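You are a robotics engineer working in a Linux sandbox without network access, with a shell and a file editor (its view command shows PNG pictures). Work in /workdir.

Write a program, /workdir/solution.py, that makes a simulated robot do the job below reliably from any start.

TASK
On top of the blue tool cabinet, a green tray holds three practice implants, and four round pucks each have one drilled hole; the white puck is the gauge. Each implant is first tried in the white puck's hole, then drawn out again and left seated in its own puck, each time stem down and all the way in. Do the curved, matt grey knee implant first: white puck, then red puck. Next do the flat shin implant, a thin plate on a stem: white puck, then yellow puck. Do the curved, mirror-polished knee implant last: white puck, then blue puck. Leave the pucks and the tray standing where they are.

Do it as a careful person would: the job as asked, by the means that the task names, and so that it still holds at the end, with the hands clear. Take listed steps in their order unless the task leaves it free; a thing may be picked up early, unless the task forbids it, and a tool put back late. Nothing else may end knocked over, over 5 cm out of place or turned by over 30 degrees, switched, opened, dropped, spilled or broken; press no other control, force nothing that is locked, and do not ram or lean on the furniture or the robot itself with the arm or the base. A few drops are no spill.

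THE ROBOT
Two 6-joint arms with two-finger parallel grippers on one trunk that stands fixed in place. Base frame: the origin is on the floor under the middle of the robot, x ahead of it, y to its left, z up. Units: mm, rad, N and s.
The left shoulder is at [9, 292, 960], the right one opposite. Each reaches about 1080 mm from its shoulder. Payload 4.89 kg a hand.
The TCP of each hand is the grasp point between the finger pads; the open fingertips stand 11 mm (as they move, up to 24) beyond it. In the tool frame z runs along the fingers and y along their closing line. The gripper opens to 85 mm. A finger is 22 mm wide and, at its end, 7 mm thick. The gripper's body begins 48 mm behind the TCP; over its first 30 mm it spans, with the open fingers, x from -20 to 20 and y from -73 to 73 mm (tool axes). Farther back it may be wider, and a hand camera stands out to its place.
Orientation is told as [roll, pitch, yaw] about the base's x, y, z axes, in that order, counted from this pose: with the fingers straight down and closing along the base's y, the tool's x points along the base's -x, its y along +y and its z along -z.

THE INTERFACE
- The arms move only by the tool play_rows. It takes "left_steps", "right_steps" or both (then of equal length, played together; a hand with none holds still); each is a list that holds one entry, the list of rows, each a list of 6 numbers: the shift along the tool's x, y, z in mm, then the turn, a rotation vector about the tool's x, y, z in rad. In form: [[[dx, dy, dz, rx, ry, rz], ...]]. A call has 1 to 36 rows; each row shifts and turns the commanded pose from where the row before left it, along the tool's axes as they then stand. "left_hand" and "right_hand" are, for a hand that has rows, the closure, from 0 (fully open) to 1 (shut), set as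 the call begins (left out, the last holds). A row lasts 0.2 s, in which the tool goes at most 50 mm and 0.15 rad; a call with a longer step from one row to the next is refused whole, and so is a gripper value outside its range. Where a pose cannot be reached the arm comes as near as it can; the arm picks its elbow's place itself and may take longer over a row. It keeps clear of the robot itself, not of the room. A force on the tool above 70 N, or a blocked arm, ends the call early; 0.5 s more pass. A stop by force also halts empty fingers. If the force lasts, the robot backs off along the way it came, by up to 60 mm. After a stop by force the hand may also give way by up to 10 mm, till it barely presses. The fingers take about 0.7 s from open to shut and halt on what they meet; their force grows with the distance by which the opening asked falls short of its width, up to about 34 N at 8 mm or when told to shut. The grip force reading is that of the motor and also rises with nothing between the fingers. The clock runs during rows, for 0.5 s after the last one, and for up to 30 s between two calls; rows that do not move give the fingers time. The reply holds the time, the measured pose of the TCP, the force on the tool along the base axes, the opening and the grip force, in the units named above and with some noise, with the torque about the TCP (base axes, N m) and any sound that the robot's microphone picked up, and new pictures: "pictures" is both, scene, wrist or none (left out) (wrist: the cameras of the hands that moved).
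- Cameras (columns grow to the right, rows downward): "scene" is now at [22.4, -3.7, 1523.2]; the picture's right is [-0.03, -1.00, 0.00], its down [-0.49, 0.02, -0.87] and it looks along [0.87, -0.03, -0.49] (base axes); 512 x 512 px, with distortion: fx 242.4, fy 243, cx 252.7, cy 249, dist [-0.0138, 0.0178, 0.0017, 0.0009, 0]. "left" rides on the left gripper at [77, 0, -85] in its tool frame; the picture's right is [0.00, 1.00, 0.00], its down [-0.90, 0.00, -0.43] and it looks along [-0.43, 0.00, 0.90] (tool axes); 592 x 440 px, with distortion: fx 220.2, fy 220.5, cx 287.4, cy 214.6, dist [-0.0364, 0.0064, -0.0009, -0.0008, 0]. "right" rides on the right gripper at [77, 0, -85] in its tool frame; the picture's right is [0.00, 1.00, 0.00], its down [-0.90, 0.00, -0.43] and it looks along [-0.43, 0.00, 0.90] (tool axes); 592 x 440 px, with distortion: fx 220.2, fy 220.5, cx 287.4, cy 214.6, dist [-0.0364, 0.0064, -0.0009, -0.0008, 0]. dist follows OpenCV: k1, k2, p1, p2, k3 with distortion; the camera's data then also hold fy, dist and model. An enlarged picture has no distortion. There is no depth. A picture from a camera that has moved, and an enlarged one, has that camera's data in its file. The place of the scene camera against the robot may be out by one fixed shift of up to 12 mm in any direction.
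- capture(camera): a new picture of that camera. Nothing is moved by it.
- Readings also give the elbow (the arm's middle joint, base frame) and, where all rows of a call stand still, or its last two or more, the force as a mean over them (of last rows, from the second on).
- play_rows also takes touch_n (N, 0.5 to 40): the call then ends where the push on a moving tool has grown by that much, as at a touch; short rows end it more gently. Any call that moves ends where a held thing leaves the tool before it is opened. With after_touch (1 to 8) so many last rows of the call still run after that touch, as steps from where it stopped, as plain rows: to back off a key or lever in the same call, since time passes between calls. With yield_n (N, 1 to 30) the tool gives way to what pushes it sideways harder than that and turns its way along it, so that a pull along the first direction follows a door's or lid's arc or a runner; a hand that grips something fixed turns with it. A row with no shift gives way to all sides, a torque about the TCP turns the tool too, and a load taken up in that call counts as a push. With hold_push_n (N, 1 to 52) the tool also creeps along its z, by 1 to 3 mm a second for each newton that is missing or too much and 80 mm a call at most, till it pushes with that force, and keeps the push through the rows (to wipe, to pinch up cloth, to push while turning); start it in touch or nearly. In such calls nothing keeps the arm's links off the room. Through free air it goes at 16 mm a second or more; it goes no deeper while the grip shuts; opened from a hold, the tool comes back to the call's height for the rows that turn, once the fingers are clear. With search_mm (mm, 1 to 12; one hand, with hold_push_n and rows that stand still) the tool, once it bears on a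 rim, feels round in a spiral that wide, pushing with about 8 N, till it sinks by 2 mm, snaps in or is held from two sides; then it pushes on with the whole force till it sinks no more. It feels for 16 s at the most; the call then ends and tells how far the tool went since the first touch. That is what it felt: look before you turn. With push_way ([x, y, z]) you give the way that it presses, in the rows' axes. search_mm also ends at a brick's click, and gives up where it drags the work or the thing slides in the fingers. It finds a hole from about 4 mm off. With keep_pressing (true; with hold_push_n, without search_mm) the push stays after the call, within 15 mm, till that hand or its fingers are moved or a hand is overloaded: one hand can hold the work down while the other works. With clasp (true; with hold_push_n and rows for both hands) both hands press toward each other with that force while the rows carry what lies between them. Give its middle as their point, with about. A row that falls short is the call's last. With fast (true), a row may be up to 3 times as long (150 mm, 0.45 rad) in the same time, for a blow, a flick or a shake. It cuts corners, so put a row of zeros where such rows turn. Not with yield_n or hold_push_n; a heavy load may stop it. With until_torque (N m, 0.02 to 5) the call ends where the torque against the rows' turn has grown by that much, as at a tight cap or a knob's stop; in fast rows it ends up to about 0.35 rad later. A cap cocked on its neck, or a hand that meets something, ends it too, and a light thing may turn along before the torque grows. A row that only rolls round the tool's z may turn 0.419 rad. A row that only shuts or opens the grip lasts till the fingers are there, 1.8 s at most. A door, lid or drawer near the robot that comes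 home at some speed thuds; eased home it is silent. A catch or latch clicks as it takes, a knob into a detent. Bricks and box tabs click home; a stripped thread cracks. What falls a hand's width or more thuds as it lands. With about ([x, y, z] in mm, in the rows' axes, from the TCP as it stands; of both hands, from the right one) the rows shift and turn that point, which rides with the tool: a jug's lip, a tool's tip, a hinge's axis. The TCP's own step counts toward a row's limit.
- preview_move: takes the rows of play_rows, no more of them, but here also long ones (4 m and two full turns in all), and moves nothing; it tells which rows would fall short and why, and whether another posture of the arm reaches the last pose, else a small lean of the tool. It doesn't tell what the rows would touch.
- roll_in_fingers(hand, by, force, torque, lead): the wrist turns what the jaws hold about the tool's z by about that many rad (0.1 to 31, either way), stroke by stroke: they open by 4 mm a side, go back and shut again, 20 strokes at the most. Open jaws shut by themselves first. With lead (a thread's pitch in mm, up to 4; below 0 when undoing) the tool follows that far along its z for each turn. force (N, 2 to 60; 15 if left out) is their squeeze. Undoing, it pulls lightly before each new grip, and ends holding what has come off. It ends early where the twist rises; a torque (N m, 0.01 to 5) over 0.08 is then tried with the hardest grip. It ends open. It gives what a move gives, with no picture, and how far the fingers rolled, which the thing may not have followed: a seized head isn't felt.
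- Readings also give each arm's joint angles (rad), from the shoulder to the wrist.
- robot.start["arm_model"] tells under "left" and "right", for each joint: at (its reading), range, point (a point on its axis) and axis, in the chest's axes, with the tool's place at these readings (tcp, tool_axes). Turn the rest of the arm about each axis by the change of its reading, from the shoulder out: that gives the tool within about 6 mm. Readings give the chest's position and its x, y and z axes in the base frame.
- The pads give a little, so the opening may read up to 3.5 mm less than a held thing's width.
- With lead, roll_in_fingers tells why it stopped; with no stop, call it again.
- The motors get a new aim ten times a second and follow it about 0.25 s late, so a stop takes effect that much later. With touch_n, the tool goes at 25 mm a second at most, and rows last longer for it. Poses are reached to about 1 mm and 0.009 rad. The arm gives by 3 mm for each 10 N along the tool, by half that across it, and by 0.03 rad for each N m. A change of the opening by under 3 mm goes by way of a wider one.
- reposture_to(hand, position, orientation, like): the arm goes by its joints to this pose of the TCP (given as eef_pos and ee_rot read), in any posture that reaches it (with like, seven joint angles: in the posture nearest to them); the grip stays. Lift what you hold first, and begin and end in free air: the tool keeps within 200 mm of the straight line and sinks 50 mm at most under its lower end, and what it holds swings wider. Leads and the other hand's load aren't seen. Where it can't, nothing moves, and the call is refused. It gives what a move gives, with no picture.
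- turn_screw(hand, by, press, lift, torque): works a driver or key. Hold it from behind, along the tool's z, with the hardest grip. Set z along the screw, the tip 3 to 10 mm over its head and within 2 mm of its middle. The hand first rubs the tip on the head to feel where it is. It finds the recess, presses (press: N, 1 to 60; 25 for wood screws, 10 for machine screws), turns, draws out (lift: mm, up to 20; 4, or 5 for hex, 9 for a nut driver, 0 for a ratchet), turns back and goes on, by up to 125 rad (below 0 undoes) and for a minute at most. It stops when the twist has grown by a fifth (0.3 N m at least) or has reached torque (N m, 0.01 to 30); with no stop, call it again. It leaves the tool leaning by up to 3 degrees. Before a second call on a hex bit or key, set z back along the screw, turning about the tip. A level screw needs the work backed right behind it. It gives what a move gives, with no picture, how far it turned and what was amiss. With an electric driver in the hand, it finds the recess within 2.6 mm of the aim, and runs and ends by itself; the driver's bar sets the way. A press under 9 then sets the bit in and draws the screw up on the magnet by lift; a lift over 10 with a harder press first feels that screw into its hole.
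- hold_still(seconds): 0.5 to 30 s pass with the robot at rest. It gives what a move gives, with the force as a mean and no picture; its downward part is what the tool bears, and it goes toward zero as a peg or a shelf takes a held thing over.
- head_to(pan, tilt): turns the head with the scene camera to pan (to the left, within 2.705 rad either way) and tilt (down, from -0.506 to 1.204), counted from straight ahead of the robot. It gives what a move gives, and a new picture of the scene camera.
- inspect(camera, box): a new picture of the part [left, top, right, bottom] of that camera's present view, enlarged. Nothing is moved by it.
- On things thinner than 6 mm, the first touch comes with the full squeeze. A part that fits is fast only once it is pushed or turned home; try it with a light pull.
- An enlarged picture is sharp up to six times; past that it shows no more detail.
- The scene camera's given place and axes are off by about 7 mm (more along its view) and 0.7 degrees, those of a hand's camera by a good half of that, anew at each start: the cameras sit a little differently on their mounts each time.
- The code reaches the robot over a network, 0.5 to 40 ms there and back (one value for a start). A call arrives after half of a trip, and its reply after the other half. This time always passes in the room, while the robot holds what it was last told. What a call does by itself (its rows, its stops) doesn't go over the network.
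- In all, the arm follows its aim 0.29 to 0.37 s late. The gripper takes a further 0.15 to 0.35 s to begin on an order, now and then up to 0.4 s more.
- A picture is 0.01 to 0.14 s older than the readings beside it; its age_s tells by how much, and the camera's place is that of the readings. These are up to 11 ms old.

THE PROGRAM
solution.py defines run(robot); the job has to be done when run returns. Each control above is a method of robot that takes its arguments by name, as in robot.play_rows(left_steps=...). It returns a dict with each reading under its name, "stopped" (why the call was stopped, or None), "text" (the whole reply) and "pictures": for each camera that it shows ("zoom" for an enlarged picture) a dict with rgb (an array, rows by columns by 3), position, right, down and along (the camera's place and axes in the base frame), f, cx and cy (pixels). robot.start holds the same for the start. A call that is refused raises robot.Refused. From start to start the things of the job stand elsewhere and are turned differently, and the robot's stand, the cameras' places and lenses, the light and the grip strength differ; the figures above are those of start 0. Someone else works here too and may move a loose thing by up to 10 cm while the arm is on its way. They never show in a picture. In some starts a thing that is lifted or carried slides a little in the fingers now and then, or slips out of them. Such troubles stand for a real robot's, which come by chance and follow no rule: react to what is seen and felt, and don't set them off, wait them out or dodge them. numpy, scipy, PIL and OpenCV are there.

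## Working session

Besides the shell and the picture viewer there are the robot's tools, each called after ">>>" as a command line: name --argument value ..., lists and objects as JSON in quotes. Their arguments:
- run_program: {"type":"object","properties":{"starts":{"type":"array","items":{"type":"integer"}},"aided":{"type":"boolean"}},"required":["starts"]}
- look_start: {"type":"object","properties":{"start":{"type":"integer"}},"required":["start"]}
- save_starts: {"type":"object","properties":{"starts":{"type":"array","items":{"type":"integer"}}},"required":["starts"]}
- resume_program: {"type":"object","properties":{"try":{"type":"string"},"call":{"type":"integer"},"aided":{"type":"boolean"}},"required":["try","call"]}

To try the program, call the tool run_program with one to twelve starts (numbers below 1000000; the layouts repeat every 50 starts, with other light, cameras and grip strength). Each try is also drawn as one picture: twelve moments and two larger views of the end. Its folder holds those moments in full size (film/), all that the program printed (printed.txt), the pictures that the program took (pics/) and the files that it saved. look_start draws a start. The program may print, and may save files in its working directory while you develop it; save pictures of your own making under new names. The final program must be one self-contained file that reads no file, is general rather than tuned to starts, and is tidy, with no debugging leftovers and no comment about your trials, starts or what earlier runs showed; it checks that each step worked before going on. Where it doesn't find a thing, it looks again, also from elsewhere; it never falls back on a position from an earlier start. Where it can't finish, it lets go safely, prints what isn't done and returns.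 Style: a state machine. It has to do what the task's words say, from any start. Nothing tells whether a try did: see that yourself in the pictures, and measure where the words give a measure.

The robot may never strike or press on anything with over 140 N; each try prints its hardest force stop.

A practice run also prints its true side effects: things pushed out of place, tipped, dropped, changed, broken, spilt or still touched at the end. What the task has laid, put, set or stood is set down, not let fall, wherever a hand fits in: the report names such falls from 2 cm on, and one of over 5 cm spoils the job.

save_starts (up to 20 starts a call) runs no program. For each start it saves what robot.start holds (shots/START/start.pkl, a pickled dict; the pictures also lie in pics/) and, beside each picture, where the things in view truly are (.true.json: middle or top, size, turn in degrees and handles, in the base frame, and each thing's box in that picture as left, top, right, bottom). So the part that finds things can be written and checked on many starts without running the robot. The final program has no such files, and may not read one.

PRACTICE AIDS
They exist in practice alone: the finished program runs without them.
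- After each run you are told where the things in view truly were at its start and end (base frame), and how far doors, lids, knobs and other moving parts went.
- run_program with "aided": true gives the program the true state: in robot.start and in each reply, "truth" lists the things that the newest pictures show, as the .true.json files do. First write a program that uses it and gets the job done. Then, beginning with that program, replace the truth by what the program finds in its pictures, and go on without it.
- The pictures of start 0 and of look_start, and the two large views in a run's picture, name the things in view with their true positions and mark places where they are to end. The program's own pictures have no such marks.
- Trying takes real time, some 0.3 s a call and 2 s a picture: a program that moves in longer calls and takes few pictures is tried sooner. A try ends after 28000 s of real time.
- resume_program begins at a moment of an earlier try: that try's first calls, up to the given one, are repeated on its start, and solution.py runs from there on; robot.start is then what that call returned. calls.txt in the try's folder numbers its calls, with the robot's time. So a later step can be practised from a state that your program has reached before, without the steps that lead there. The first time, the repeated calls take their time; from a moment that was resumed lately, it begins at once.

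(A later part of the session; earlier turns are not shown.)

```bash
cd /workdir && cat src/g_plan.py
```

```text
# ---------------------------------------------------------------- grips

X, Y = np.eye(3)[:2]
STANDOFF = 60.0
LET_GO = 16
LIFT, HOVER = HOLE_DEPTH + 12, HOLE_DEPTH + 19
BEST_LEAN = 0.45
# How an implant may be laid on the mat: a cost, and its tilt from upright as a rotation vector.
KNEE_RESTS = [(0, (np.pi / 2, 0, 0)), (0, (-np.pi / 2, 0, 0))]
SHIN_RESTS = [(cost, (0, side * tilt, 0)) for cost, tilt in ((0, 1.23), (0.4, 1.42), (0.8, 1.62)) for side in (-1, 1)]


class Grip:
    """A way to hold an implant: the tool's pose in the implant's frame, the width there, the opening before."""

    def __init__(self, solid, contact, closing, way_in, width, bite, room, cost):
        axes = np.array([np.cross(closing, way_in), closing, way_in]).T
        self.solid, self.tool = solid, Pose(contact + way_in * (bite - fingertip(width)), axes)
        self.width, self.gape, self.cost = width, min(width + room, FULL_OPENING), cost

    def resembles(self, other):
        return self.width == other.width and self.tool.R[:, 2] @ other.tool.R[:, 2] > 0.95

    def is_free(self):
        """Whether the open hand can come in along its fingers, and shut, without meeting the implant elsewhere."""
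        points = self.tool.inverse()(self.solid.skin[::2])[:, None]
        boxes, shut = hand_boxes(self.gape), hand_boxes(self.width + 4)
        within = np.all((points[..., :2] > boxes[:, 0, :2] - 1) & (points[..., :2] < boxes[:, 1, :2] + 1), -1)
        return not np.any(within & (points[..., 2] < boxes[:, 1, 2] + 4)
                          | np.all((points > shut[:, 0]) & (points < shut[:, 1]), -1))

    def aiming_cost(self):
        """How ill the hold suits putting the stem in a hole under the eye of the hand's own camera."""
        lean, eye = np.arccos(np.clip(-self.tool.R[2, 2], -1, 1)), self.tool(CAMERA_MOUNT.p)
        tip = np.array([[0, 0, 0], [0, 0, 7]]) + 8 * unit(eye * (1, 1, 0))
        if lean > 1.15 or eye[2] < 30 or self.solid.hides(tip, eye).any():
            return np.inf
        return 1.5 * abs(lean - BEST_LEAN) + 0.2 * (eye[0] > 50)


def grips_about(solid, contact, closing, width, cost, bites):
    """Grips at one pair of contacts, from all round the closing line."""
    grips = []
    for lean, side, (bite, room, extra) in itertools.product(
            np.arange(-20, 22) * 0.15, (1, -1), ((bites[0], 24, 0), (bites[0], 12, 0.5), (bites[1], 24, 0.4), (bites[1], 12, 0.9))):
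        way_in = np.sin(lean) * np.cross(closing, UP) - np.cos(lean) * UP
        grips.append(Grip(solid, np.array(contact, float), side * closing, way_in, width, bite, room, cost + extra))
    return grips


def stem_grips(solid, heights):
    return [grip for height in heights for yaw in np.arange(12) * np.pi / 12
            for grip in grips_about(solid, (0, 0, height), turn(UP * yaw) @ X, 12, 1.0, (18, 10))]


def pinches(solid, edge, closing, inward, width):
    """Grips on a thin part, over its edge."""
    return [Grip(solid, np.array(edge, float), side * closing, turn(closing * skew) @ inward, width, bite, room, 1.5 + abs(skew) + extra)
            for side, skew in itertools.product((1, -1), (0, -0.35, 0.35, -0.7, 0.7))
            for bite, room, extra in ((15, 18, 0), (15, 11, 0.4), (10, 18, 0.5), (10, 11, 0.9))]


def knee_grips(solid):
    grips = stem_grips(solid, (13, 24))
    for angle in np.radians([0, -30, 30, -60, 60, -88, 90]):
        outward = np.array([np.sin(angle), 0, np.cos(angle)])
        grips += grips_about(solid, 49 * UP + 23.5 * outward, Y, 60, abs(angle), (20, 11))
        for side in (-1, 1):
            for pinch in pinches(solid, 49 * UP + 23.5 * outward + side * 30 * Y, outward, -side * Y, 10):
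                pinch.aiming_cost = np.inf  # The heavy shell turns in a pinch: good only for laying it down.
                grips.append(pinch)
    for y in (-14, 14):
        grips += grips_about(solid, (0, y, 49), X, 57, 1.0, (18, 9))
    return grips


def shin_grips(solid):
    grips = stem_grips(solid, (13, 22)) + grips_about(solid, (0, 0, 49), Y, 69, 1.0, (14, 7))
    for y, cost in ((0, 0), (-10, 0.6), (10, 0.6)):
        grips += grips_about(solid, (0.4, y, 49), X, 43, cost, (15, 8))
    for x, y in shin_outline()[::2]:
        grips += pinches(solid, (x, y, 49.2), UP, -unit((x, 0.7 * y, 0)), 5.5)
    return grips


def puck_grips(solid):
    return [grip for yaw in np.arange(6) * np.pi / 6 for grip in grips_about(solid, (0, 0, 38), turn(UP * yaw) @ X, 32, 0, (10, 7))]


# ---------------------------------------------------------------- planning moves

HEADROOM = 17.0


class Terrain:
    """The heights of the cabinet's top, its rim, the wall behind it and the things on it."""

    CELL, WALL = 2.0, 1000.0

    def __init__(self, top, level, things):
        self.top, self.level, self.things = top, level, things
        heights = np.full(((MAP_HIGH - MAP_LOW) / self.CELL).astype(int), level, np.float32)
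        if top is not None:
            (front, right), (back, left) = self.cells(top)
            heights[:, :right - 30] = heights[:, left + 30:] = level + 200
            heights[front - 5:back + 5, right - 30:left + 30] = level + 15
            heights[front + 9:back - 7, right + 9:left - 9] = level
            heights[back + 4:] = heights[back - 4:, :right + 5] = heights[back - 4:, left - 5:] = level + self.WALL
        for thing in things:
            skin = thing.pose(thing.solid.skin)
            np.maximum.at(heights, tuple(self.cells(skin).T), skin[:, 2].astype(np.float32))
        self.tight, self.wide = self.padded(heights, 2), self.padded(heights, 8)

    def padded(self, heights, radius):
        size = 2 * int(radius / self.CELL) + 1
        return cv2.dilate(heights, cv2.getStructuringElement(cv2.MORPH_ELLIPSE, (size, size)))

    def cells(self, points):
        return ((np.clip(points[:, :2], MAP_LOW, MAP_HIGH - 1) - MAP_LOW) / self.CELL).astype(int)

    def crowding(self, points):
        """A cost for how near the points come to anything; infinite where they touch."""
        cells = tuple(self.cells(points).T)
        if np.min(points[:, 2] - self.tight[cells]) < 1.5:
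            return np.inf
        return float(np.clip(1 - np.min(points[:, 2] - self.wide[cells]) / 4, 0, 1)) * 0.7

    def free_places(self):
        """The roomiest places on the mat, each with a cost."""
        room, places = cv2.distanceTransform(np.uint8(self.tight < self.level + 2), cv2.DIST_L2, 5) * self.CELL, []
        room[:self.cells(self.top)[0, 0] + 10] = 0
        while len(places) < 8 and room.max() > 42:
            row, column = np.unravel_index(room.argmax(), room.shape)
            places.append((max(0, 110 - room.max()) / 80, np.r_[MAP_LOW + np.array([row, column]) * self.CELL, self.level]))
            cv2.circle(room, (int(column), int(row)), 35, 0, -1)
        return places

    def tallest(self, start, end):
        """The top of the tallest thing that is near the line between two places, or may be put there."""
        line = np.linspace(start[:2], end[:2], 12)
        near = [thing for thing in self.things if np.linalg.norm(line - thing.middle[:2], axis=1).min() < 140 + thing.solid.radius]
        return max([self.level + PUCK_HEIGHT] + [thing.surface[:, 2].max() for thing in near])

    def course(self, arm, joints, start, poses, margin=0.14):
        """The joint angles along straight moves through the poses; None if the arm can't follow or its wrist would touch."""
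        course = arm.chain.follow(joints, start, poses, margin)
        free = course and all(self.crowding(arm.chain.wrist_points(q, 48 + 100 * margin)) < np.inf for q in course)
        return course if free else None

    def route(self, arm, joints, start, end, body, margin=0.14):
        """Poses that take the body (points in the tool's frame) over everything to the end, and the joints there."""
        floor, middle = self.tallest(start.p, end.p) + HEADROOM, (start.p + end.p) / 2

        def lack(pose):
            return max(0.0, floor - pose(body)[:, 2].min())

        easy = Pose(middle, leaning(0.3, heading(middle - arm.shoulder)))
        for inward, by_way_of in itertools.product((0, 0.6), ([], [easy])):
            corners = [arm.drawn_up(pose, lack(pose), inward) for pose in [start] + by_way_of + [end]]
            dip = max(lack(a.toward(b, share)) for a, b in zip(corners, corners[1:]) for share in (0.25, 0.5, 0.75))
            poses = [arm.drawn_up(pose, dip, inward) for pose in corners] + [end]
            slopes = (low.toward(high, share) for low, high in ((start, poses[0]), (end, poses[-2])) for share in (0.3, 0.6))
            course = self.course(arm, joints, start, poses, margin)
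            if course and (not inward or all(self.crowding(pose(body)) < np.inf for pose in slopes)):
                return poses, course[-1]
        return None

    def low_route(self, arm, joints, start, end, body, margin):
        """Like route, but close over things and away from the edges, so that what may fall stays on the cabinet."""
        without_wall = self.wide * (self.wide < self.level + self.WALL / 2)
        floor = np.maximum(self.padded(without_wall, 12), self.level + PUCK_HEIGHT) + HEADROOM
        (far, angle), aside, options = start.gap(end), unit(np.cross(UP, end.p - start.p)), []
        for bow in np.linspace(-0.3, 0.3, 7) * far:
            shares = np.linspace(0, 1, int(max(np.hypot(far, 2.3 * bow) / 20, angle / 0.1)) + 2)
            poses = [start.toward(end, share).shifted(bow * np.sin(np.pi * share) * aside) for share in shares]
            passed = np.array([pose(body) for pose in poses])
            lacks = np.array([np.max(floor[tuple(self.cells(points).T)] - points[:, 2]) for points in passed])
            index = np.arange(len(poses))
            rises = np.max(lacks - 16 * np.abs(index - index[:, None]), 1).clip(0)
            margins = np.array([np.abs(self.top - pose.p[:2]).min() for pose in poses]).clip(30, 200)
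            risk = np.sum((passed[..., 2].min(1) + rises - self.level) ** 2 / margins)
            if rises.max() < 120 and passed[..., 0].max() < max(self.top[1, 0] - 5, passed[[0, -1], :, 0].max() + 3):
                options.append((risk, [pose.raised(rise) for pose, rise in zip(poses, rises)] + [end]))
        for _, poses in sorted(options, key=lambda option: option[0]):
            course = self.course(arm, joints, start, poses, margin)
            if course:
                return poses, course[-1]
        return self.route(arm, joints, start, end, body, margin)

    def pushes(self, arm, implant, distance=35):
        """Starts and ends of strokes with the shut fingers that shift a lying implant into free room, the best first."""
        centre, points, options = implant.pose(implant.solid.centre), implant.surface, []
        with_implant = Terrain(self.top, self.level, self.things + [implant])
        for angle, rise, lean in itertools.product(np.arange(16) * np.pi / 8, (-8, 0, 8), (0.1, 0.45)):
            way, axes = turn(UP * angle) @ X, leaning(lean, heading(centre - arm.shoulder))
            behind = np.max((centre - points) @ way) + 20
            start = Pose(centre - behind * way + rise * UP - fingertip(0) * axes[:, 2], axes)
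            end, pushed = start.shifted((20 + distance) * way), points + distance * way
            margins = [np.min(np.abs(self.top - place[:2])) for place in (centre, centre + distance * way)]
            cost = np.mean(np.clip(self.tight[tuple(self.cells(pushed).T)] - pushed[:, 2], 0, 10)) + arm.strain(start) + rise / 40
            cost += with_implant.crowding(start(hand_points(0))) + max(0, 80 - margins[1]) / 40
            cost += self.crowding(np.vstack([start.toward(end, share)(hand_points(0)) for share in (0.25, 0.5, 0.75, 1)]))
            if cost < np.inf and margins[1] > min(margins[0] - 3, 60):
                options.append((cost, start, end))
        return [option[1:] for option in sorted(options, key=lambda option: option[0])]

    def best_goal(self, arm, joints, start, tool, width, goals, body, limit=np.inf):
        """The cheapest of the goals to which a hold can take the implant from the start: its cost and pose, or None."""
        options = []
        for cost, goal in goals.open_to(tool, width, self.level):
            if cost < limit:
                end = goal @ tool
                options.append((cost + arm.strain(end) + 0.1 * start.gap(end)[1], goal, end))
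        best, tries = None, 0
        for cost, goal, end in sorted(options, key=lambda option: option[0]):
            if cost >= limit or tries == 8:
                break
            cost += self.crowding(sweep(end, width, width + LET_GO))
            if cost < limit:
                tries += 1
                way = self.route(arm, joints, start, end.raised(HOVER), body)
                if way and self.course(arm, way[1], end.raised(HOVER), [end, backed_off(end)]):
                    cost += goals.later_cost(goal)
                    if cost < limit:
                        best, limit = (cost, goal), cost
        return best

    def best_grasp(self, arms, implant, goals, good_enough=0.0):
        """The cheapest arm and grip that take the implant to one of the goals, or None."""
        options = []
        for grip in implant.grips:
            if (implant.pose.R @ grip.tool.R[:, 2])[2] < -0.2 and not (goals.aimed and grip.aiming_cost == np.inf):
                pose = implant.pose @ grip.tool
                cost = grip.cost + sum(map(grip.resembles, implant.tried_grips))
                cost += self.crowding(sweep(pose, grip.width, grip.gape)) + (grip.aiming_cost if goals.aimed else 0)
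                if cost < np.inf and grip.is_free:
                    least = min([cost for cost, _ in goals.open_to(grip.tool, grip.width, self.level)], default=np.inf)
                    options += [(cost + least + arm.strain(pose) + 0.05 * arm.parked, least, arm, grip, pose) for arm in arms]
        best, limit = None, np.inf
        for cost, least, arm, grip, pose in sorted(options, key=lambda option: option[0]):
            if cost >= limit - good_enough:
                break
            way = self.route(arm, arm.joints, arm.pose, backed_off(pose), hand_points(grip.gape))
            course = way and self.course(arm, way[1], backed_off(pose), [pose, pose.raised(LIFT)])
            if course:
                body = np.vstack([hand_points(grip.width), grip.tool.inverse()(implant.solid.skin[::5])])
                found = self.best_goal(arm, course[-1], pose.raised(LIFT), grip.tool, grip.width, goals, body, limit - cost + least)
                if found:
                    best, limit = (arm, grip), cost - least + found[0]
        return best


class Goals:
    """Poses (each with a cost) in which an implant may be put; aimed ones need the stem's tip in sight."""

    def __init__(self, choices, aimed=False, later_cost=lambda goal: 0):
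        self.choices, self.aimed, self.later_cost = choices, aimed, functools.cache(later_cost)
        tilts = np.reshape([np.r_[goal.R[2], goal.p[2]] for _, goal in choices], (-1, 4))
        self.tilts, self.which = np.unique(tilts.round(3), axis=0, return_inverse=True)

    def open_to(self, tool, width, level):
        """Those in which a hand that holds it so comes from above and stays over the level."""
        lowest = np.min(sweep(tool, width, width + LET_GO) @ self.tilts[:, :3].T, 0) + self.tilts[:, 3]
        usable = (lowest > level + 1.5) & (self.tilts[:, :3] @ tool.R[:, 2] < -0.2)
        return list(itertools.compress(self.choices, usable[self.which.ravel()]))


def backed_off(tool, distance=STANDOFF):
    return tool.shifted(-distance * tool.R[:, 2])


def sweep(tool, width, gape):
    """Points of the hand as it comes in along its fingers and closes."""
    return np.vstack([tool(hand_points(width))] + [backed_off(tool, back)(hand_points(min(gape, FULL_OPENING))) for back in (0, 12, 30)])


def viewpoint(target, distance, slant, yaw):
    """The tool's pose that has its camera look at the target, slant off the vertical, toward the heading yaw."""
    axes = leaning(slant - CAMERA_TILT, yaw)
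    return Pose(target - axes @ (distance * CAMERA_MOUNT.R[:, 2] + CAMERA_MOUNT.p), axes)
```

```bash
cd /workdir && sed -n 1,330p src/h_job.py
```

```text
# ---------------------------------------------------------------- the workplace and the hands

FLAT_SLACK = (10, 10, 0.4, 0.002, 0.002, 0.1)
SEATED_SLACK = (2, 2, 1.0, 0.03, 0.03, 0.15)
LYING_SLACK = (6, 6, 6, 0.25, 0.25, 0.25)
HELD_SLACK = (4, 1.5, 4, 0.03, 0.15, 0.04)
WIDE, NARROW = (7, 5, 3, 2, 1.2, 0.7, 0.4), (2, 1.3, 0.8, 0.5, 0.4, 0.3)
SURE, LIKELY = 0.55, 0.42
EMPTY = 1.5
# Places on the cabinet's top to look over, as shares of its depth and width, and the side to look from.
LOOKOUTS = [(0.6, 0.5, 0), (0.7, 0.2, 0.5), (0.7, 0.8, -0.5), (0.35, 0.25, -0.6), (0.35, 0.75, 0.6)]


class Dropped(Exception):
    """The implant has left the fingers."""


class Hindered(Exception):
    """A step did not work out; it may be tried again after a fresh look."""


class Workplace:
    """What is known of the things on the cabinet, and the ways to move over them and look at them."""

    def __init__(self, robot):
        self.robot = robot
        self.arms = [Arm(robot, side) for side in ("left", "right")]
        puck, knee, shin = puck_solid(), knee_solid(), shin_solid()
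        grips, boss_grips = knee_grips(knee), puck_grips(puck)
        self.tray = Thing("tray", tray_solid(), "green", TRAY_HOLES)
        self.pucks = {colour: Thing(colour + " puck", puck, colour, PUCK_HOLES, boss_grips)
                      for colour in ("white", "red", "yellow", "blue")}
        self.holders = [self.tray, *self.pucks.values()]
        self.implants = {"matt knee": Thing("matt knee", knee, grips=grips, rests=KNEE_RESTS),
                         "shin": Thing("shin", shin, grips=shin_grips(shin), rests=SHIN_RESTS),
                         "polished knee": Thing("polished knee", knee, grips=grips, rests=KNEE_RESTS)}
        self.things = self.holders + list(self.implants.values())
        self.level, self.top = CABINET_HEIGHT, None
        self.arm, self.implant = self.arms[1], None
        self.grip = self.hold = None

    def terrain(self, without=None):
        things = [thing for thing in self.things if thing.pose and thing is not without]
        if self.tray.pose and not self.implant:
            things += [Thing("implant", self.implants["matt knee"].solid, pose=self.tray.pose.shifted(self.tray.pose.R @ hole))
                       for hole in self.tray.holes]
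        return Terrain(self.top, self.level, things)

    def body(self):
        """Points of the working hand and of what it holds, in the tool's frame."""
        hand = hand_points(round(self.arm.opening))
        return np.vstack([hand, self.hold(self.implant.solid.skin[::5])]) if self.hold else hand

    def go(self, poses, **options):
        """Moves the working arm and returns whether a touch that was asked for ended the move."""
        stopped = self.arm.move(poses, **options)
        if stopped and TOUCHED not in stopped: log("   stopped:", stopped[:150], self.arm.force)  #D
        if self.hold:
            self.implant.pose = self.arm.pose @ self.hold
            if "left the tool" in (stopped or ""):
                self.arm.play([STILL] * 6)
            if self.arm.opening < EMPTY:
                self.hold = None
                raise Dropped(f"the {self.implant.name} has left the fingers")
        if stopped and TOUCHED not in stopped:
            raise Hindered(stopped)
        return bool(stopped)

    def steer(self, point, target, tolerance):
        """Brings a point of the tool's frame to the target, making up for the slack in the joints."""
        for gain in (0.85, 0.8, 0.7, 0.6, 0.6):
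            miss = target - self.arm.pose(point)
            log("   steer", miss.round(2))  #D
            if np.linalg.norm(miss * (1, 1, 0.3)) < tolerance:
                break
            self.go(self.arm.aim.shifted(miss * gain), rest=1)

    def travel(self, end):
        """Takes the working arm over everything to the pose; False if it can't get there."""
        arm, terrain = self.arm, self.terrain(self.implant if self.hold else None)
        way = (terrain.low_route if self.hold else terrain.route)(arm, arm.joints, arm.aim, end, self.body(), 0.06)
        if way:
            arm.parked = False
            self.go(way[0], step=30 if self.hold else 45, rest=1)
        return bool(way)

    def park(self):
        """Takes the working arm out of the other's way."""
        arm = self.arm
        rest = Pose([330, np.sign(arm.shoulder[1]) * 470, self.level + 330], leaning(0, 0))
        if not arm.parked and not self.travel(rest):
            arm.move(arm.drawn_up(arm.aim, max(0, self.level + 300 - arm.aim.p[2]), 0.7))
            arm.reposture(rest)
        if arm.pose.gap(rest)[0] > 40:
            raise Hindered(f"the {arm.side} arm does not get out of the way")
        arm.parked = True

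    def use(self, arm):
        if arm is not self.arm:
            self.park()
            self.arm = arm

    def use_nearest(self, place):
        self.use(min(self.arms, key=lambda arm: np.linalg.norm(place - arm.shoulder) + 80 * arm.parked))

    def view_from(self, target, distance, slant, swing):
        """Brings the camera to look at the target from about that side; False if no such place is free."""
        terrain, outward = self.terrain(self.implant if self.hold else None), heading(target - self.arm.shoulder)
        for farther, share, steeper in itertools.product((0, 50, 100), (1, 0.5, 0), (0, 0.3, 0.6)):
            pose = viewpoint(target, distance + farther, min(slant + steeper, 1.1), outward + share * swing)
            if self.arm.strain(pose) < 1.5 and terrain.crowding(pose.raised(-20)(self.body())) == 0 and self.travel(pose):
                return True
        return False

    def place(self, holder, pose):
        """Notes where a tray or puck stands, and with it the implants in its holes."""
        for implant in self.implants.values():
            if implant.holder is holder:
                implant.pose = pose @ holder.pose.inverse() @ implant.pose
        holder.pose = pose

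    def refit(self, holder, views, starts, reaches=WIDE):
        """Fits a tray or puck from each start in turn till the views bear one out."""
        trial = Thing(holder.name, holder.solid)
        scene = [thing for thing in self.things if thing is not holder]
        for trial.pose in starts:
            slack = FLAT_SLACK if holder is self.tray else FLAT_SLACK[:5] + (0.001,)
            agreement = trial.fit(views, scene, slack, reaches)
            log("   refit", holder.name, trial.pose.p.round(2), round(agreement, 2)); show(holder.name, views, [trial], scene)  #D
            if agreement > (SURE if views[0].grain(trial.middle) < 1 else LIKELY):
                self.place(holder, trial.pose)
                return True
        return False

    def spot(self, holder, view):
        return self.refit(holder, [view], ColourMap(view, self.level).likely_poses(holder, self.top))

    def take_stock(self, view, measure_top=False):
        """Notes where the view shows the tray and the pucks, and returns those that it shows."""
        colours, found = ColourMap(view, self.level), []
        top = colours.cabinet() if measure_top else None
        self.top = self.top if top is None else top
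        for holder in self.holders if self.top is not None else ():
            starts = [holder.pose] if holder.pose else []
            if not starts or np.mean(view.shows(holder.surface)) > 0.7:
                if self.refit(holder, [view], itertools.chain(colours.likely_poses(holder, self.top), starts)):
                    found.append(holder)
        return found

    def lookouts(self):
        return [(np.r_[self.top[0] + (depth, width) * (self.top[1] - self.top[0]), self.level + 30], swing)
                for depth, width, swing in LOOKOUTS]

    def look_over(self, place, swing):
        """A picture from high over the place, or None."""
        if not self.hold:
            self.use_nearest(place)
        return self.arm.picture() if self.view_from(place, 340, 0.25, swing) else None

    def sight(self, holder):
        """Finds a tray or puck exactly, looking round if it isn't where it was; False if it isn't seen."""
        def close():
            return self.refit(holder, [self.arm.close_up(holder.surface, 12)], [holder.pose.at_height(self.level)])

        def wide():
            return self.spot(holder, self.arm.picture()) and close()

        return close() or wide() or any(self.view_from(holder.middle, 300, slant, swing) and wide()
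                                        for slant, swing in ((0.5, 0), (0.7, 0.8), (0.7, -0.8)))

    def held_view(self):
        return self.arm.close_up(np.vstack([self.implant.surface, self.implant.pose.p]), 12)

    def sight_held(self, earlier=None):
        """Measures how the implant sits in the fingers; False if the picture doesn't tell."""
        tool, implant, view = self.arm.pose, self.implant, self.held_view()
        expected, fits = tool @ self.hold, []
        if earlier:
            view.pair_with(earlier)
        for reaches, bonus in ((NARROW[1:], 0.06), ((4, 3) + NARROW, 0)):
            implant.pose = expected
            fits.append((implant.fit([view], self.things, HELD_SLACK, reaches, tool) + bonus, implant.pose))
        if max(agreement for agreement, _ in fits) < 0.68:
            slid = [expected.nudged(np.r_[-drop * UP, angle * tool.R[:, 1]], tool.p)
                    for drop in (0, 7, 14) for angle in np.arange(-5, 6) * 0.15]
            turns = all_turns()[np.sum(all_turns() * expected.R, (1, 2)) > 1 + 2 * np.cos(0.8)]
            matches = matching_poses(implant.solid, [view], expected(implant.solid.centre), turns, 20)
            fits += [best_pose(implant, [view], self.things, slid, HELD_SLACK, tool),
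                     best_pose(implant, [view], self.things, matches, LYING_SLACK)]
            log("   held search", [round(f[0], 2) for f in fits])  #D
        agreement, pose = max(fits, key=lambda pair: pair[0])
        implant.pose = pose; change = (tool.inverse() @ pose); log("   held", round(agreement, 2), "tip in tool", change.p.round(2), "moved", (change.p - self.hold.p).round(2), turn_vector(change.R @ self.hold.R.T).round(3), "w", self.arm.opening); show("held", [view], [implant], self.things)  #D
        implant.pose = pose if agreement > LIKELY else expected
        self.hold = tool.inverse() @ implant.pose
        return agreement > LIKELY

    def sight_resting(self):
        """Whether the working hand's camera sees the implant where it should be; its pose is refined."""
        implant, before = self.implant, self.implant.pose
        view = self.arm.close_up(implant.surface, 12)
        if implant.holder:
            agreement = implant.fit([view], self.things, SEATED_SLACK, (3,) + NARROW, Pose(before.p))
        else:
            agreement = implant.fit([view], self.things, (0.4, 0.4, 0.2, 0.01, 0.01, 0.01), NARROW[1:])
        log("   resting", round(agreement, 2), implant.pose.p.round(2), "moved", (implant.pose.p - before.p).round(2), turn_vector(implant.pose.R @ before.R.T).round(3)); show("resting", [view], [implant], self.things)  #D
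        if agreement < LIKELY:
            implant.pose = before
        return agreement >= LIKELY

    def holder_of(self, implant):
        """The tray or puck in whose hole the implant stands all the way in, or None."""
        for holder in self.holders:
            gaps = (holder.pose(holder.holes) - implant.pose.p) / (6, 6, 3)
            if np.linalg.norm(gaps, axis=1).min() < 1 and implant.pose.R[2, 2] > np.cos(0.15):
                return holder
        return None

    def examine(self, place):
        """Looks at a place from three sides and takes what lies there for the implant, if it fits."""
        implant, views, masks = self.implant, [], []
        self.use_nearest(place)
        grid = np.stack(np.meshgrid(np.arange(-45, 46, 3), np.arange(-45, 46, 3), np.arange(9, 70, 3)), -1)
        for slant, swing in ((0.1, 0), (0.7, -1.1), (0.7, 1.1)):
            if self.view_from(place, 230, slant, swing):
                views.append(self.arm.close_up(place[None], 72))
                masks.append(stray_metal(views[-1], self.things, self.top, self.level))
                places = grid + np.r_[place[:2], self.level]
                metal = metal_places(views, masks, places) - 1e-4 * np.linalg.norm(places - place, axis=-1)
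                place = places[np.unravel_index(metal.argmax(), metal.shape)]
        if len(views) < 2:
            return False
        keep_case(self, views, place)  #D
        near = [holder for holder in self.holders if np.linalg.norm(holder.middle - place) < holder.solid.radius + 50]
        for holder in near:
            if not self.refit(holder, views, [holder.pose], WIDE[2:]):
                self.sight(holder)
        for other in self.implants.values():
            if other.holder and np.linalg.norm(other.middle - place) < 100:
                hole = min(other.holder.holes, key=lambda hole: np.linalg.norm(other.holder.pose(hole) - other.pose.p))
                agreement, pose = seated_poses(other, other.holder, hole, views, self.things)
                other.pose = pose if agreement > max(LIKELY, other.agreement(views, self.things)) else other.pose
        fits = [best_pose(implant, views, self.things, matching_poses(implant.solid, views, place, all_turns(), 30), LYING_SLACK)]
        fits += [seated_poses(implant, holder, hole, views, self.things) for holder in near for hole in holder.holes
                 if np.linalg.norm((holder.pose(hole) - place)[:2]) < 35]
        agreement, implant.pose = max(fits, key=lambda pair: pair[0])
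        log("   examine", place, [round(f[0], 2) for f in fits], "middle", implant.middle.round(1), "axis", implant.pose.R[:, 2].round(2), "y", implant.pose.R[:, 1].round(2)); show("examine", views, [implant], self.things)  #D
        on_top = np.all(implant.middle > np.r_[self.top[0] + 15, self.level]) and np.all(implant.middle[:2] < self.top[1] - 15)
        others = [other.middle for other in self.implants.values() if other.pose and other is not implant]
        if agreement > LIKELY and on_top and np.linalg.norm(others - implant.middle, axis=1).min() > 25:
            implant.holder = self.holder_of(implant)
        else:
            implant.pose = None
        return bool(implant.pose)

    def suspects(self, view):
        """The places where the view shows stray metal, the most first."""
        places = ColourMap(view, self.level).places + 15 * UP
        metal = metal_places([view], [stray_metal(view, self.things, self.top, self.level)], places)
        log("   over"); show("over", [view], self.things, self.things)  #D
        for _ in range(2):
            place = places[np.unravel_index(metal.argmax(), metal.shape)]
            log("   metal", place, metal.max())  #D
            if metal.max() > 0.1:
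                yield place
            metal[np.linalg.norm(places - place, axis=-1) < 60] = 0


# ---------------------------------------------------------------- the job

STEPS = [("matt knee", "white"), ("matt knee", "red"), ("shin", "white"), ("shin", "yellow"),
         ("polished knee", "white"), ("polished knee", "blue")]
PATIENCE = 12
KNOCKED_FAR = 30.0


def likeliest_hole(misses, sight):
    """How far beside the place seen the hole most likely is, after the tip has met the rim at these misses.

    A camera errs most along its line of sight, and the height of the touches tells by how much.
    """
    places = np.stack(np.meshgrid(*[np.linspace(-6, 6, 49)] * 2), -1)
    centre = 0.8 * sight[:2] / sight[2] * np.mean([miss[2] - HOLE_DEPTH for miss in misses] or [0])
    chance = (1 + np.sum((places - centre) ** 2, -1) / 2) ** -2
    for miss in misses:
        chance *= 1 - 0.85 * np.exp(-(np.linalg.norm(places - miss[:2], axis=-1) / 1.1) ** 4)
    chance = cv2.GaussianBlur(chance, (0, 0), 2.5)
    return np.r_[places[np.unravel_index(chance.argmax(), chance.shape)], 0]


class Job(Workplace):
    """The state machine: each state is a method that returns the next one."""

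    def __init__(self, robot):
        super().__init__(robot)
        self.steps, self.setbacks, self.touches = list(STEPS), 0, []
        self.puck = self.goal = self.straight_in = self.last_place = self.homes = None

    def run(self):
        state = self.survey
        while state:
            log("==", state.__name__, self.steps[:1], self.arm.side)  #D
            try:
                state = state()
            except (Dropped, Hindered, self.robot.Refused) as trouble:
                print(f"{state.__name__}: {trouble}")
                log("!!", state.__name__, trouble)  #D
                state = self.after_trouble(state, trouble)
        for name, colour in self.steps:
            print(f"Not done: the {name} into the {colour} puck.")

    def after_trouble(self, state, trouble):
        self.setbacks += 1
        if isinstance(trouble, Dropped) and self.homes is None:
            self.homes = [(puck, puck.pose.p) for puck in self.pucks.values()]
        if state == self.finish:
            return self.finish if self.setbacks <= PATIENCE + 4 else None
        if not self.steps:
            return self.tidy
        if self.setbacks > PATIENCE:
            return self.lay_down if self.hold and state != self.lay_down else self.finish
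        if not self.implant:
            return self.overview if all(arm.calibrated for arm in self.arms) else self.survey
        if self.hold:
            return self.carry if self.setbacks % 4 else self.lay_down
        return self.search

    def survey(self):
        """Finds the cabinet's top, the tray and the pucks roughly: from the head, else with the hands' cameras."""
```

```bash
cd /workdir && sed -n 331,660p src/h_job.py
```

```text
        for arm in self.arms:
            self.use(arm)
        self.park()
        needed = {self.tray, self.pucks["white"]}
        for pan, tilt in ((0.0, 0.65), (0.3, 0.5), (-0.3, 0.8)):
            needed -= set(self.take_stock(View(self.robot.head_to(pan=pan, tilt=tilt)["pictures"]["scene"]), True))
            if not needed:
                return self.calibrate
        for arm in self.arms:
            self.use(arm)
            self.travel(Pose([380, arm.shoulder[1] / 4, self.level + 330], leaning(0, 0)))
            needed -= set(self.take_stock(arm.picture(), True))
            if not needed:
                return self.calibrate
        raise Hindered("not in sight: " + ", ".join(holder.name for holder in needed))

    def calibrate(self):
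        """Finds how each hand's camera sits on its mount, from several views of the gauge puck."""
        gauge = self.pucks["white"]
        for arm in self.arms:
            if arm.calibrated:
                continue
            self.use(arm)
            views = []
            for distance, slant, swing in ((270, 0.5, 0), (170, 0.9, -0.9), (170, 0.1, 0), (190, 0.9, 0.9)):
                if self.view_from(gauge.middle, distance, slant, swing):
                    if not views and gauge not in self.take_stock(arm.picture(), True):
                        raise Hindered("the white puck is not in sight")
                    views.append(arm.close_up(gauge.surface, 16))
            gauge.fit(views, self.things, (15, 15, 10, 0.001, 0.001, 0.001), (7, 5, 4) + WIDE[2:] + NARROW[3:], arm=arm)
            log("   calib", arm.side, gauge.pose.p.round(2), arm.mount_error.p.round(2), np.degrees(turn_vector(arm.mount_error.R)).round(2), [round(gauge.agreement([v], self.things), 2) for v in views], self.top[0]); show("calib", views, [gauge], self.things)  #D
            if len(views) < 3 or min(gauge.agreement([view], self.things) for view in views) < SURE:
                arm.mount_error = Pose()
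                raise Hindered("the views of the white puck disagree")
            arm.calibrated, self.level = True, gauge.pose.p[2]
        return self.overview

    def overview(self):
        """Finds the cabinet's top, the tray and all the pucks with the hands' cameras."""
        needed = set(self.holders)
        for count, (place, swing) in enumerate(self.lookouts()):
            view = self.look_over(place, swing)
            needed -= set(self.take_stock(view, count == 0) if view else ())
            log("   overview", self.top[0], [h.name for h in needed])  #D
            if not needed:
                return self.identify
        names = ", ".join(holder.name for holder in needed)
        for holder in needed:
            holder.pose = None
        raise Hindered("not in sight: " + names)

    def identify(self):
        """Tells the three implants in the tray apart: by shape, and the two knees by their gloss."""
        tray, views = self.tray, []
        self.use_nearest(tray.middle)
        for slant, swing in ((0.5, -0.4), (0.1, 0.3)):
            if self.view_from(tray.middle, 310, slant, swing + 0.6 * np.sin(self.setbacks)) and (views or self.sight(tray)):
                views.append(self.arm.close_up(np.vstack([tray.surface, tray.surface + 50 * UP]), 0))
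        if not views or not self.refit(tray, views, [tray.pose]):
            raise Hindered("the tray is not in sight")
        holes, found = list(tray.holes), []
        for implant, count in ((self.implants["matt knee"], 2), (self.implants["shin"], 1)):
            fits = sorted(((*seated_poses(implant, tray, hole, views, self.holders), hole) for hole in holes), key=lambda f: -f[0])
            log("   ident", implant.name, [(round(f[0], 2), f[2][:2]) for f in fits])  #D
            if fits[count - 1][0] < 1.25 * fits[count][0]:
                raise Hindered("an implant is not seen in the tray")
            for _, pose, hole in fits[:count]:
                holes.remove(hole)
                found.append(pose)
        matt, shin, polished = self.implants.values()
        matt.pose, polished.pose, shin.pose = found
        log("   glitter", glitter(matt, views), glitter(polished, views))  #D
        if glitter(matt, views) > glitter(polished, views):
            matt.pose, polished.pose = polished.pose, matt.pose
        matt.holder = shin.holder = polished.holder = tray
        show("ident", views, self.things, self.things)  #D
        return self.plan

    def seats(self):
        """The implant's poses in the puck's hole."""
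        return Goals([(0.0, upright(self.puck.pose(self.puck.holes[0]), yaw)) for yaw in np.arange(36) * np.pi / 18], aimed=True)

    def rests(self):
        """Poses in which the implant may be laid on the mat for a better grip; at worst stem up, or tilted as it is."""
        implant, terrain, choices, last_resorts = self.implant, self.terrain(self.implant), [], set()
        solid, poor_rests = implant.solid, [(4, X * np.pi), (6, turn_vector(implant.pose.R))]
        for (crowding, place), (cost, tilt), yaw in itertools.product(
                terrain.free_places(), implant.rests + poor_rests, np.arange(16) * np.pi / 8):
            axes = turn(UP * yaw) @ turn(tilt)
            pose = Pose(place - axes @ solid.middle, axes)
            pose = pose.raised(self.level - pose(solid.skin)[:, 2].min())
            choices.append((crowding + cost + 0.5 * (axes[0, 2] + 0.3) ** 2, pose))
            if cost >= 4:
                last_resorts.add(pose)

        def later_cost(goal):
            laid = Thing(implant.name, solid, grips=implant.grips, pose=goal)
            return 0 if goal in last_resorts or terrain.best_grasp(self.arms, laid, self.seats(), 100) else 1

        return Goals(choices, later_cost=later_cost)

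    def plan(self):
        """Chooses the arm and the grip: straight to the puck if that can be, else to lay the implant down better."""
        while self.steps and self.implants[self.steps[0][0]].holder is self.pucks[self.steps[0][1]]:
            print("The {} is seated in the {} puck.".format(*self.steps.pop(0)))
            self.setbacks = 0
        if not self.steps:
            return self.tidy
        self.implant, self.puck = self.implants[self.steps[0][0]], self.pucks[self.steps[0][1]]
        terrain = self.terrain(self.implant)
        found = self.straight_in = terrain.best_grasp(self.arms, self.implant, self.seats())
        found = found or terrain.best_grasp(self.arms, self.implant, self.rests(), 0.4)
        if not found:
            return self.nudge
        arm, self.grip = found
        log("   plan", arm.side, "direct" if self.straight_in else "lay down", self.grip.tool.p.round(1), self.grip.tool.R[:, 2].round(2), self.grip.width, self.grip.gape, round(self.grip.cost, 2), "way", (self.implant.pose.R @ self.grip.tool.R[:, 2]).round(2))  #D
        self.use(arm)
        return self.approach

    def approach(self):
        """Brings the open hand before the implant and looks whether that is still there."""
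        self.implant.tried_grips.append(self.grip)
        self.arm.grip(self.grip.gape)
        if not self.travel(backed_off(self.implant.pose @ self.grip.tool)):
            raise Hindered(f"the {self.implant.name} is out of reach")
        if not self.sight_resting():
            raise Hindered(f"the {self.implant.name} is not where it was")
        return self.grasp

    def grasp(self):
        """Goes in along the fingers, shuts them and checks the width."""
        arm, implant, grip = self.arm, self.implant, self.grip
        tool = implant.pose @ grip.tool
        met = self.go([backed_off(tool, 40), tool], step=4, rest=1, touch_n=5)
        if not met or arm.pose.gap(tool)[0] < 3:
            if not met:
                self.steer(np.zeros(3), tool.p, 1.0)
            arm.grip(0)
            log("   gripped", met, arm.opening, arm.force)  #D
            if arm.opening > EMPTY and abs(arm.opening - grip.width) < 5:
                self.hold = arm.pose.inverse() @ implant.pose
                return self.lift if self.steps else self.slide
            arm.grip(grip.gape)
        log("   failed at", (arm.pose.p - tool.p).round(1), arm.force); show("failed", [arm.close_up(implant.surface, 20)], self.things, self.things)  #D
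        self.go(backed_off(tool), step=15)
        raise Hindered(f"the fingers did not get hold of the {implant.name} as planned")

    def lift(self):
        """Draws the implant straight up and measures how it sits in the fingers."""
        self.implant.holder, self.implant.tried_grips = None, []
        self.go(self.arm.aim.raised(LIFT), step=8, rest=1)
        log("   lifted", self.arm.opening, self.arm.force)  #D
        self.sight_held()
        return self.carry if self.straight_in else self.lay_down

    def choose_goal(self, goals):
        arm, terrain = self.arm, self.terrain(self.implant)
        found = terrain.best_goal(arm, arm.joints, arm.aim, self.hold.inverse(), self.grip.width, goals, self.body())
        self.goal = found and found[1]
        return self.goal

    def tool_at(self, height):
        """The tool's pose that has the implant that far over its goal."""
        return self.goal.raised(height) @ self.hold.inverse()

    def check_upright(self):
        if self.implant.pose.gap(self.goal)[1] > 0.2:
            raise Hindered(f"the {self.implant.name} has slid in the fingers")

    def carry(self):
        """Takes the implant over the puck's hole and looks whether the puck is still there."""
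        if not self.choose_goal(self.seats()) or not self.travel(self.tool_at(HOVER)):
            return self.lay_down
        if not self.sight(self.puck):
            raise Hindered(f"the {self.puck.name} is not in sight")
        hole = self.puck.pose(self.puck.holes[0])
        if np.linalg.norm(hole - self.goal.p) > 20:
            return self.carry
        self.goal.p, self.touches = hole, []
        self.sight_held()
        self.check_upright()
        return self.align

    def align(self):
        """Hovers with the tip over the rim and measures tip and hole from the same place."""
        implant, puck, earlier = self.implant, self.puck, None
        for height in (19, 6):
            if self.go(self.tool_at(HOLE_DEPTH + height), step=5, rest=1, touch_n=5):
                raise Hindered(f"the {implant.name} met something over the {puck.name}")
            earlier = earlier or self.held_view()
        if not self.sight_held(earlier):
            raise Hindered(f"the {implant.name} is not seen in the fingers")
        self.check_upright()
        if not self.refit(puck, [self.arm.close_up(puck.surface, 5)], [puck.pose], NARROW):
            raise Hindered(f"the {puck.name} is not where it was")
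        self.goal.p = puck.pose(puck.holes[0])
        self.go(self.tool_at(HOLE_DEPTH + 4), step=5, rest=1, touch_n=5)
        return self.insert

    def insert(self):
        """Lowers the stem till it touches; if that is short of the hole's floor, lifts it and tries a little aside."""
        arm, implant, floor = self.arm, self.implant, self.goal.p
        misses = [miss for miss in (tool(self.hold.p) - floor for tool in self.touches) if abs(miss[2] - HOLE_DEPTH) < 4]
        aside = likeliest_hole(misses, floor + UP * HOLE_DEPTH - arm.camera().p)
        self.steer(self.hold.p, floor + aside + UP * (HOLE_DEPTH + 3), 0.4)
        height = implant.pose.p[2] - floor[2]
        levels = np.r_[height - 1:HOLE_DEPTH - 4:-1, HOLE_DEPTH - 6:3:-3, 3:-5:-1]
        self.go([arm.aim.raised(level - height) for level in levels], touch_n=3)
        short = implant.pose.p[2] - floor[2]
        log("   inserted", (implant.pose.p - floor).round(2), arm.force, turn_vector(implant.pose.R @ self.goal.R.T).round(3), "aside", aside[:2], "sight", ((floor + UP * HOLE_DEPTH - arm.camera().p)[:2] / (arm.camera().p - floor - UP * HOLE_DEPTH)[2]).round(2), "probe", len(self.touches))  #D
        if short < 3: log("   puck round it", round(self.puck.agreement([arm.close_up(self.puck.surface, 5)], self.things, 2.0), 2))  #D
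        if short < 3 and self.puck.agreement([arm.close_up(self.puck.surface, 5)], self.things, 2.0) > LIKELY:
            return self.release
        self.touches.append(arm.pose)
        self.go(arm.aim.raised(HOLE_DEPTH + 5 - short), step=5)
        if len(self.touches) > 14:
            raise Hindered(f"the stem does not enter the {self.puck.name}")
        return self.align if len(self.touches) % 6 == 2 or short < HOLE_DEPTH - 4 else self.insert

    def let_go(self):
        self.arm.grip(self.grip.width + LET_GO)
        self.hold = None
        self.go(backed_off(self.arm.aim), step=15, rest=1)

    def release(self):
        """Lets go, draws back and looks whether the implant stands all the way in."""
        implant = self.implant
        self.let_go()
        implant.holder, implant.pose = self.puck, upright(self.goal.p, heading(implant.pose.R[:, 0]))
        implant.holder = self.holder_of(implant) if self.sight_resting() else None
        if implant.holder is not self.puck:
            raise Hindered(f"the {implant.name} is not seen seated in the {self.puck.name}")
        return self.plan

    def lay_down(self):
        """Sets the implant down on the mat, so that it can be taken with a better grip."""
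        if self.choose_goal(self.rests()) and self.travel(self.tool_at(HOVER)):
            log("   lay at", self.goal.p.round(1), self.goal.R[:, 2].round(2), self.goal.R[:, 1].round(2))  #D
            self.sight_held()
        self.set_down()
        self.setbacks += 1
        return self.search if self.setbacks <= PATIENCE else self.finish

    def set_down(self):
        """Lowers the held implant till it touches, and lets go."""
        height = self.implant.surface[:, 2].min() - self.level
        self.go([self.arm.aim.raised(level - height) for level in np.r_[height:8:-4, 8:-9:-1.5]], touch_n=3)
        log("   laid", self.implant.surface[:, 2].min().round(1), self.arm.force)  #D
        self.let_go()

    def nudge(self):
        """Pushes an implant that no grip takes a little way into more open room, with the shut fingertips."""
        self.use_nearest(self.implant.middle)
        self.arm.grip(0)
        pushes = self.terrain(self.implant).pushes(self.arm, self.implant)
        for start, end in pushes[self.setbacks % 3:] + pushes:
            if self.travel(start.raised(40)):
                log("   nudge", len(pushes), start.p.round(), end.p.round())  #D
                if not self.go(start, step=5, touch_n=5):
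                    self.go(end, step=5, touch_n=6)
                self.go([start, start.raised(40)], step=10)
                break
        raise Hindered(f"no grip took the {self.implant.name} where it lay")

    def search(self):
        """Finds the implant again: first where it last was, then all over the cabinet's top."""
        implant = self.implant
        if implant.pose:
            self.last_place = np.r_[implant.middle[:2], self.level + 30]
        implant.pose = implant.holder = None
        self.arm.grip(FULL_OPENING)
        for count, (place, swing) in enumerate([(self.last_place, 0)] + self.lookouts()):
            view = self.look_over(place, swing)
            if view:
                self.take_stock(view)
                if any(map(self.examine, self.suspects(view))):
                    return self.plan
            if count == 1 and any(map(self.examine, (self.last_place, self.pucks["white"].middle + 25 * UP))):
                return self.plan
        self.setbacks += PATIENCE // 2
        raise Hindered(f"the {implant.name} is not to be found")

    def tidy(self):
        """After a fall, looks at each puck and what stands in it, and plans to slide it back if it was knocked far."""
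        if not self.homes:
            return self.finish
        puck, home = self.homes.pop()
        handle = next((implant for implant in self.implants.values() if implant.holder is puck), puck)
        self.puck, self.implant = puck, handle
        self.use_nearest(puck.middle)
        if not self.view_from(puck.middle, 240, 0.5, 0) or not self.sight(puck):
            raise Hindered(f"the {puck.name} is not in sight")
        if handle is not puck and not (self.sight_resting() and self.holder_of(handle)):
            self.steps.append((handle.name, puck.colour))
            raise Hindered(f"the {handle.name} is not seen seated in the {puck.name}")
        way_back = (home - puck.pose.p) * (1, 1, 0)
        log("   tidy", puck.name, way_back.round(1))  #D
        if np.linalg.norm(way_back) < KNOCKED_FAR:
            return self.tidy
        self.goal = handle.pose.shifted(way_back)
        found = len(handle.tried_grips) < 3 and self.terrain(handle).best_grasp(self.arms, handle, Goals([(0, self.goal)]))
        if not found:
            raise Hindered(f"the {puck.name} stays out of place")
        arm, self.grip = found
        self.use(arm)
        self.homes.append((puck, home))
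        return self.approach

    def slide(self):
        """Slides the puck back to its place, by its boss or by the implant that stands in it."""
        start, end, self.hold = self.arm.pose, self.tool_at(0), None
        try:
            self.go(end, step=4, rest=1, touch_n=8)
        finally:
            self.place(self.puck, self.puck.pose.shifted((self.arm.pose.p - start.p) * (1, 1, 0)))
            self.let_go()
        return self.tidy

    def finish(self):
        """Lets go of what is still held and takes the hand clear."""
        if self.hold:
            self.set_down()
        self.park()
        return None


def run(robot):
    Job(robot).run()
```

```bash
cd /workdir && cat t_stock.py dev.py sub.py && ls runs/023_start200 runs/023_start200/pics | head -60 && head -40 runs/023_start200/log.txt
```

```text
from tl import *
for n in ('knee_solid','shin_solid','puck_solid','tray_solid','knee_grips','shin_grips'): setattr(__import__("tl"),n,functools.cache(globals()[n]))
import tl; tl.log=tl.show=lambda *a:None
class R: pass
for s in map(int,sys.argv[1:]):
    r=R(); r.start=st=pickle.load(open(f'shots/{s}/start.pkl','rb')); out=[]
    for cam in ('scene','left','right'):
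        job=Workplace(r); v=View(st['pictures'][cam],None if cam=='scene' else job.arms[cam=='right'])
        T={t['name']:t for t in json.load(open(f'shots/{s}/pics/000_{cam}.true.json'))['things']}
        found=job.take_stock(v,True); txt=cam[0]+(':' if job.top is not None else '!')
        for h in job.holders:
            t=T.get('socket tray' if h is job.tray else h.colour+' puck socket'); c=t and (t.get('centre') or t['top'])
            if h in found: txt+=' %s%s'%(h.colour[0],'?' if not c else '%d'%np.linalg.norm(h.pose.p[:2]-c[:2]))
            elif c: txt+=' -'+h.colour[0].upper()
        out.append(txt)
    print(s,' | '.join(out),flush=True)


import pickle, builtins, time as _time, traceback, os
_T0=_time.process_time(); _N=[0]; _REC=[]; _NOW=[0]
np.set_printoptions(precision=3,suppress=True,linewidth=200,legacy='1.25')
def log(*a):
    with open('log.txt','a') as f: builtins.print(*a,*( ['  [call %d t %.0f cpu %.0f]'%(len(_REC),_NOW[0],_time.process_time()-_T0)] if a[0] in('==','!!') else []),file=f)
def show(name,views,things,scene):
    for v in views:
        im=(255*(v.rgb/255)**.75).astype(np.uint8)
        for t in things:
            if t.pose:
                for x,y in v.project(t.edges(v,scene)[0]): cv2.circle(im,(int(x*16),int(y*16)),9,(255,0,0),-1,cv2.LINE_AA,4)
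        _N[0]+=1; n='v%03d_%s.jpg'%(_N[0],name.replace(' ','_')); cv2.imwrite(n,im[...,::-1])
        with open('log.txt','rb+') as f: f.seek(-1,2); f.write((' <%d>\n'%_N[0]).encode())
def keep_case(job,views,place):
    if os.environ.get('REPLAY'): return
    pickle.dump(dict(name=job.implant.name,place=place,top=job.top,level=job.level,things={t.name:t.pose and (t.pose.p,t.pose.R) for t in job.things},side=job.arm.side,puck=job.puck.name,
      views=[dict(pic=dict(position=v.told.p,right=v.told.R[:,0],down=v.told.R[:,1],along=v.told.R[:,2],f=v.f[0],fy=v.f[1],cx=v.centre[0],cy=v.centre[1],rgb=v.rgb),err=(job.arm.mount_error.p,job.arm.mount_error.R)) for v in views]),open('case%03d.pkl'%_N[0],'wb'))
def _pack(r):
    r=dict(r); r['pictures']={k:dict(p,rgb=cv2.imencode('.png',p['rgb'])[1]) for k,p in (r.get('pictures') or {}).items()}; return r
class _Rec:
    def __init__(s,robot): s._r=robot; s.start=robot.start; s.Refused=robot.Refused
    def __getattr__(s,n):
        def call(**k):
            try: r=getattr(s._r,n)(**k)
            except s.Refused as e: _REC.append((n,k,str(e))); raise
            _REC.append((n,k,_pack(r))); _NOW[0]=r.get('time',_NOW[0]); return r
        return call
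_run=run
def run(robot):
    log('start')
    try: _run(_Rec(robot))
    except Exception: log('CRASH',traceback.format_exc()); print('CRASH')
    finally:
        log('==','end')
        if not os.environ.get('REPLAY'): pickle.dump((_pack(robot.start),_REC),open('rec.pkl','wb'))
B,G,H,F,E_,D,C='src/b_arm.py','src/g_plan.py','src/h_job.py','src/f_find.py','src/e_fit.py','src/d_solid.py','src/c_view.py'
def sub(f,a,b,n=1):
    s=open(f).read(); assert s.count(a)>=1,(f,a); assert n==0 or s.count(a)==n,(f,a,s.count(a)); open(f,'w').write(s.replace(a,b))
runs/023_start200:
calls.txt
film
film.png
log.txt
pics
printed.txt
rec.pkl
solution.py
v001_tray.jpg
v002_white_puck.jpg
v003_red_puck.jpg
v004_yellow_puck.jpg
v005_blue_puck.jpg
v006_tray.jpg
v007_white_puck.jpg
v008_white_puck.jpg
v009_white_puck.jpg
v010_white_puck.jpg
v011_red_puck.jpg
v012_blue_puck.jpg
v013_tray.jpg
v014_white_puck.jpg
v015_red_puck.jpg
v016_yellow_puck.jpg
v017_blue_puck.jpg
v018_tray.jpg
v019_white_puck.jpg
v020_white_puck.jpg
v021_white_puck.jpg
v022_white_puck.jpg
v023_red_puck.jpg
v024_blue_puck.jpg
v025_tray.jpg
v026_white_puck.jpg
v027_red_puck.jpg
v028_yellow_puck.jpg
v029_blue_puck.jpg
v030_tray.jpg
v031_white_puck.jpg
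v032_white_puck.jpg
v033_white_puck.jpg
v034_white_puck.jpg
v035_red_puck.jpg
v036_blue_puck.jpg
v037_tray.jpg
v038_white_puck.jpg
v039_red_puck.jpg
v040_yellow_puck.jpg
v041_blue_puck.jpg
v042_tray.jpg
v043_white_puck.jpg
v044_white_puck.jpg
v045_white_puck.jpg
v046_white_puck.jpg
v047_red_puck.jpg
v048_blue_puck.jpg
v049_tray.jpg
v050_white_puck.jpg
v051_red_puck.jpg
start
== survey [('matt knee', 'white')] right   [call 0 t 0 cpu 5]
   refit tray [ 695.95 -101.09  959.95] 0.65 <1>
   refit white puck [727.99 -12.   959.98] 0.69 <2>
   refit red puck [ 907.4  -126.1   960.02] 0.73 <3>
   refit yellow puck [899.69  83.92 960.04] 0.81 <4>
   refit blue puck [799.46 280.97 959.98] 0.74 <5>
== calibrate [('matt knee', 'white')] right   [call 3 t 12 cpu 7]
   refit tray [ 679.59 -100.6   962.66] 0.63 <6>
   refit white puck [ 638.73 -267.17  960.  ] 0.27 <7>
   refit white puck [630.7  -48.76 959.92] 0.33 <8>
   refit white puck [ 742.72 -126.47  959.98] 0.15 <9>
   refit white puck [727.68 -18.16 959.99] 0.21 <10>
   refit red puck [ 881.12 -119.65  960.5 ] 0.8 <11>
   refit blue puck [760.13 268.79 960.3 ] 0.77 <12>
!! calibrate the white puck is not in sight   [call 5 t 18 cpu 10]
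== survey [('matt knee', 'white')] left   [call 5 t 18 cpu 10]
   refit tray [ 694.12 -102.64  960.16] 0.67 <13>
   refit white puck [728.66 -12.02 959.98] 0.68 <14>
   refit red puck [ 907.62 -126.1   960.01] 0.73 <15>
   refit yellow puck [899.73  83.72 960.05] 0.82 <16>
   refit blue puck [799.   280.69 959.99] 0.74 <17>
== calibrate [('matt knee', 'white')] right   [call 7 t 26 cpu 12]
   refit tray [ 679.24 -100.42  962.91] 0.62 <18>
   refit white puck [647.92 -40.47 960.13] 0.28 <19>
   refit white puck [ 633.34 -282.44  960.05] 0.35 <20>
   refit white puck [ 778.44 -127.06  960.  ] 0.15 <21>
   refit white puck [727.53 -18.77 959.99] 0.22 <22>
   refit red puck [ 880.94 -119.67  960.53] 0.82 <23>
   refit blue puck [759.95 269.02 960.33] 0.77 <24>
!! calibrate the white puck is not in sight   [call 9 t 32 cpu 15]
== survey [('matt knee', 'white')] left   [call 9 t 32 cpu 15]
   refit tray [695.34 -99.96 959.97] 0.65 <25>
   refit white puck [728.28 -12.1  959.98] 0.68 <26>
   refit red puck [ 907.86 -126.    960.01] 0.73 <27>
   refit yellow puck [899.59  83.65 960.04] 0.82 <28>
   refit blue puck [798.98 280.67 959.98] 0.74 <29>
== calibrate [('matt knee', 'white')] right   [call 11 t 40 cpu 17]
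   refit tray [ 679.21 -100.23  962.83] 0.62 <30>
   refit white puck [ 632.88 -281.49  960.06] 0.34 <31>
```

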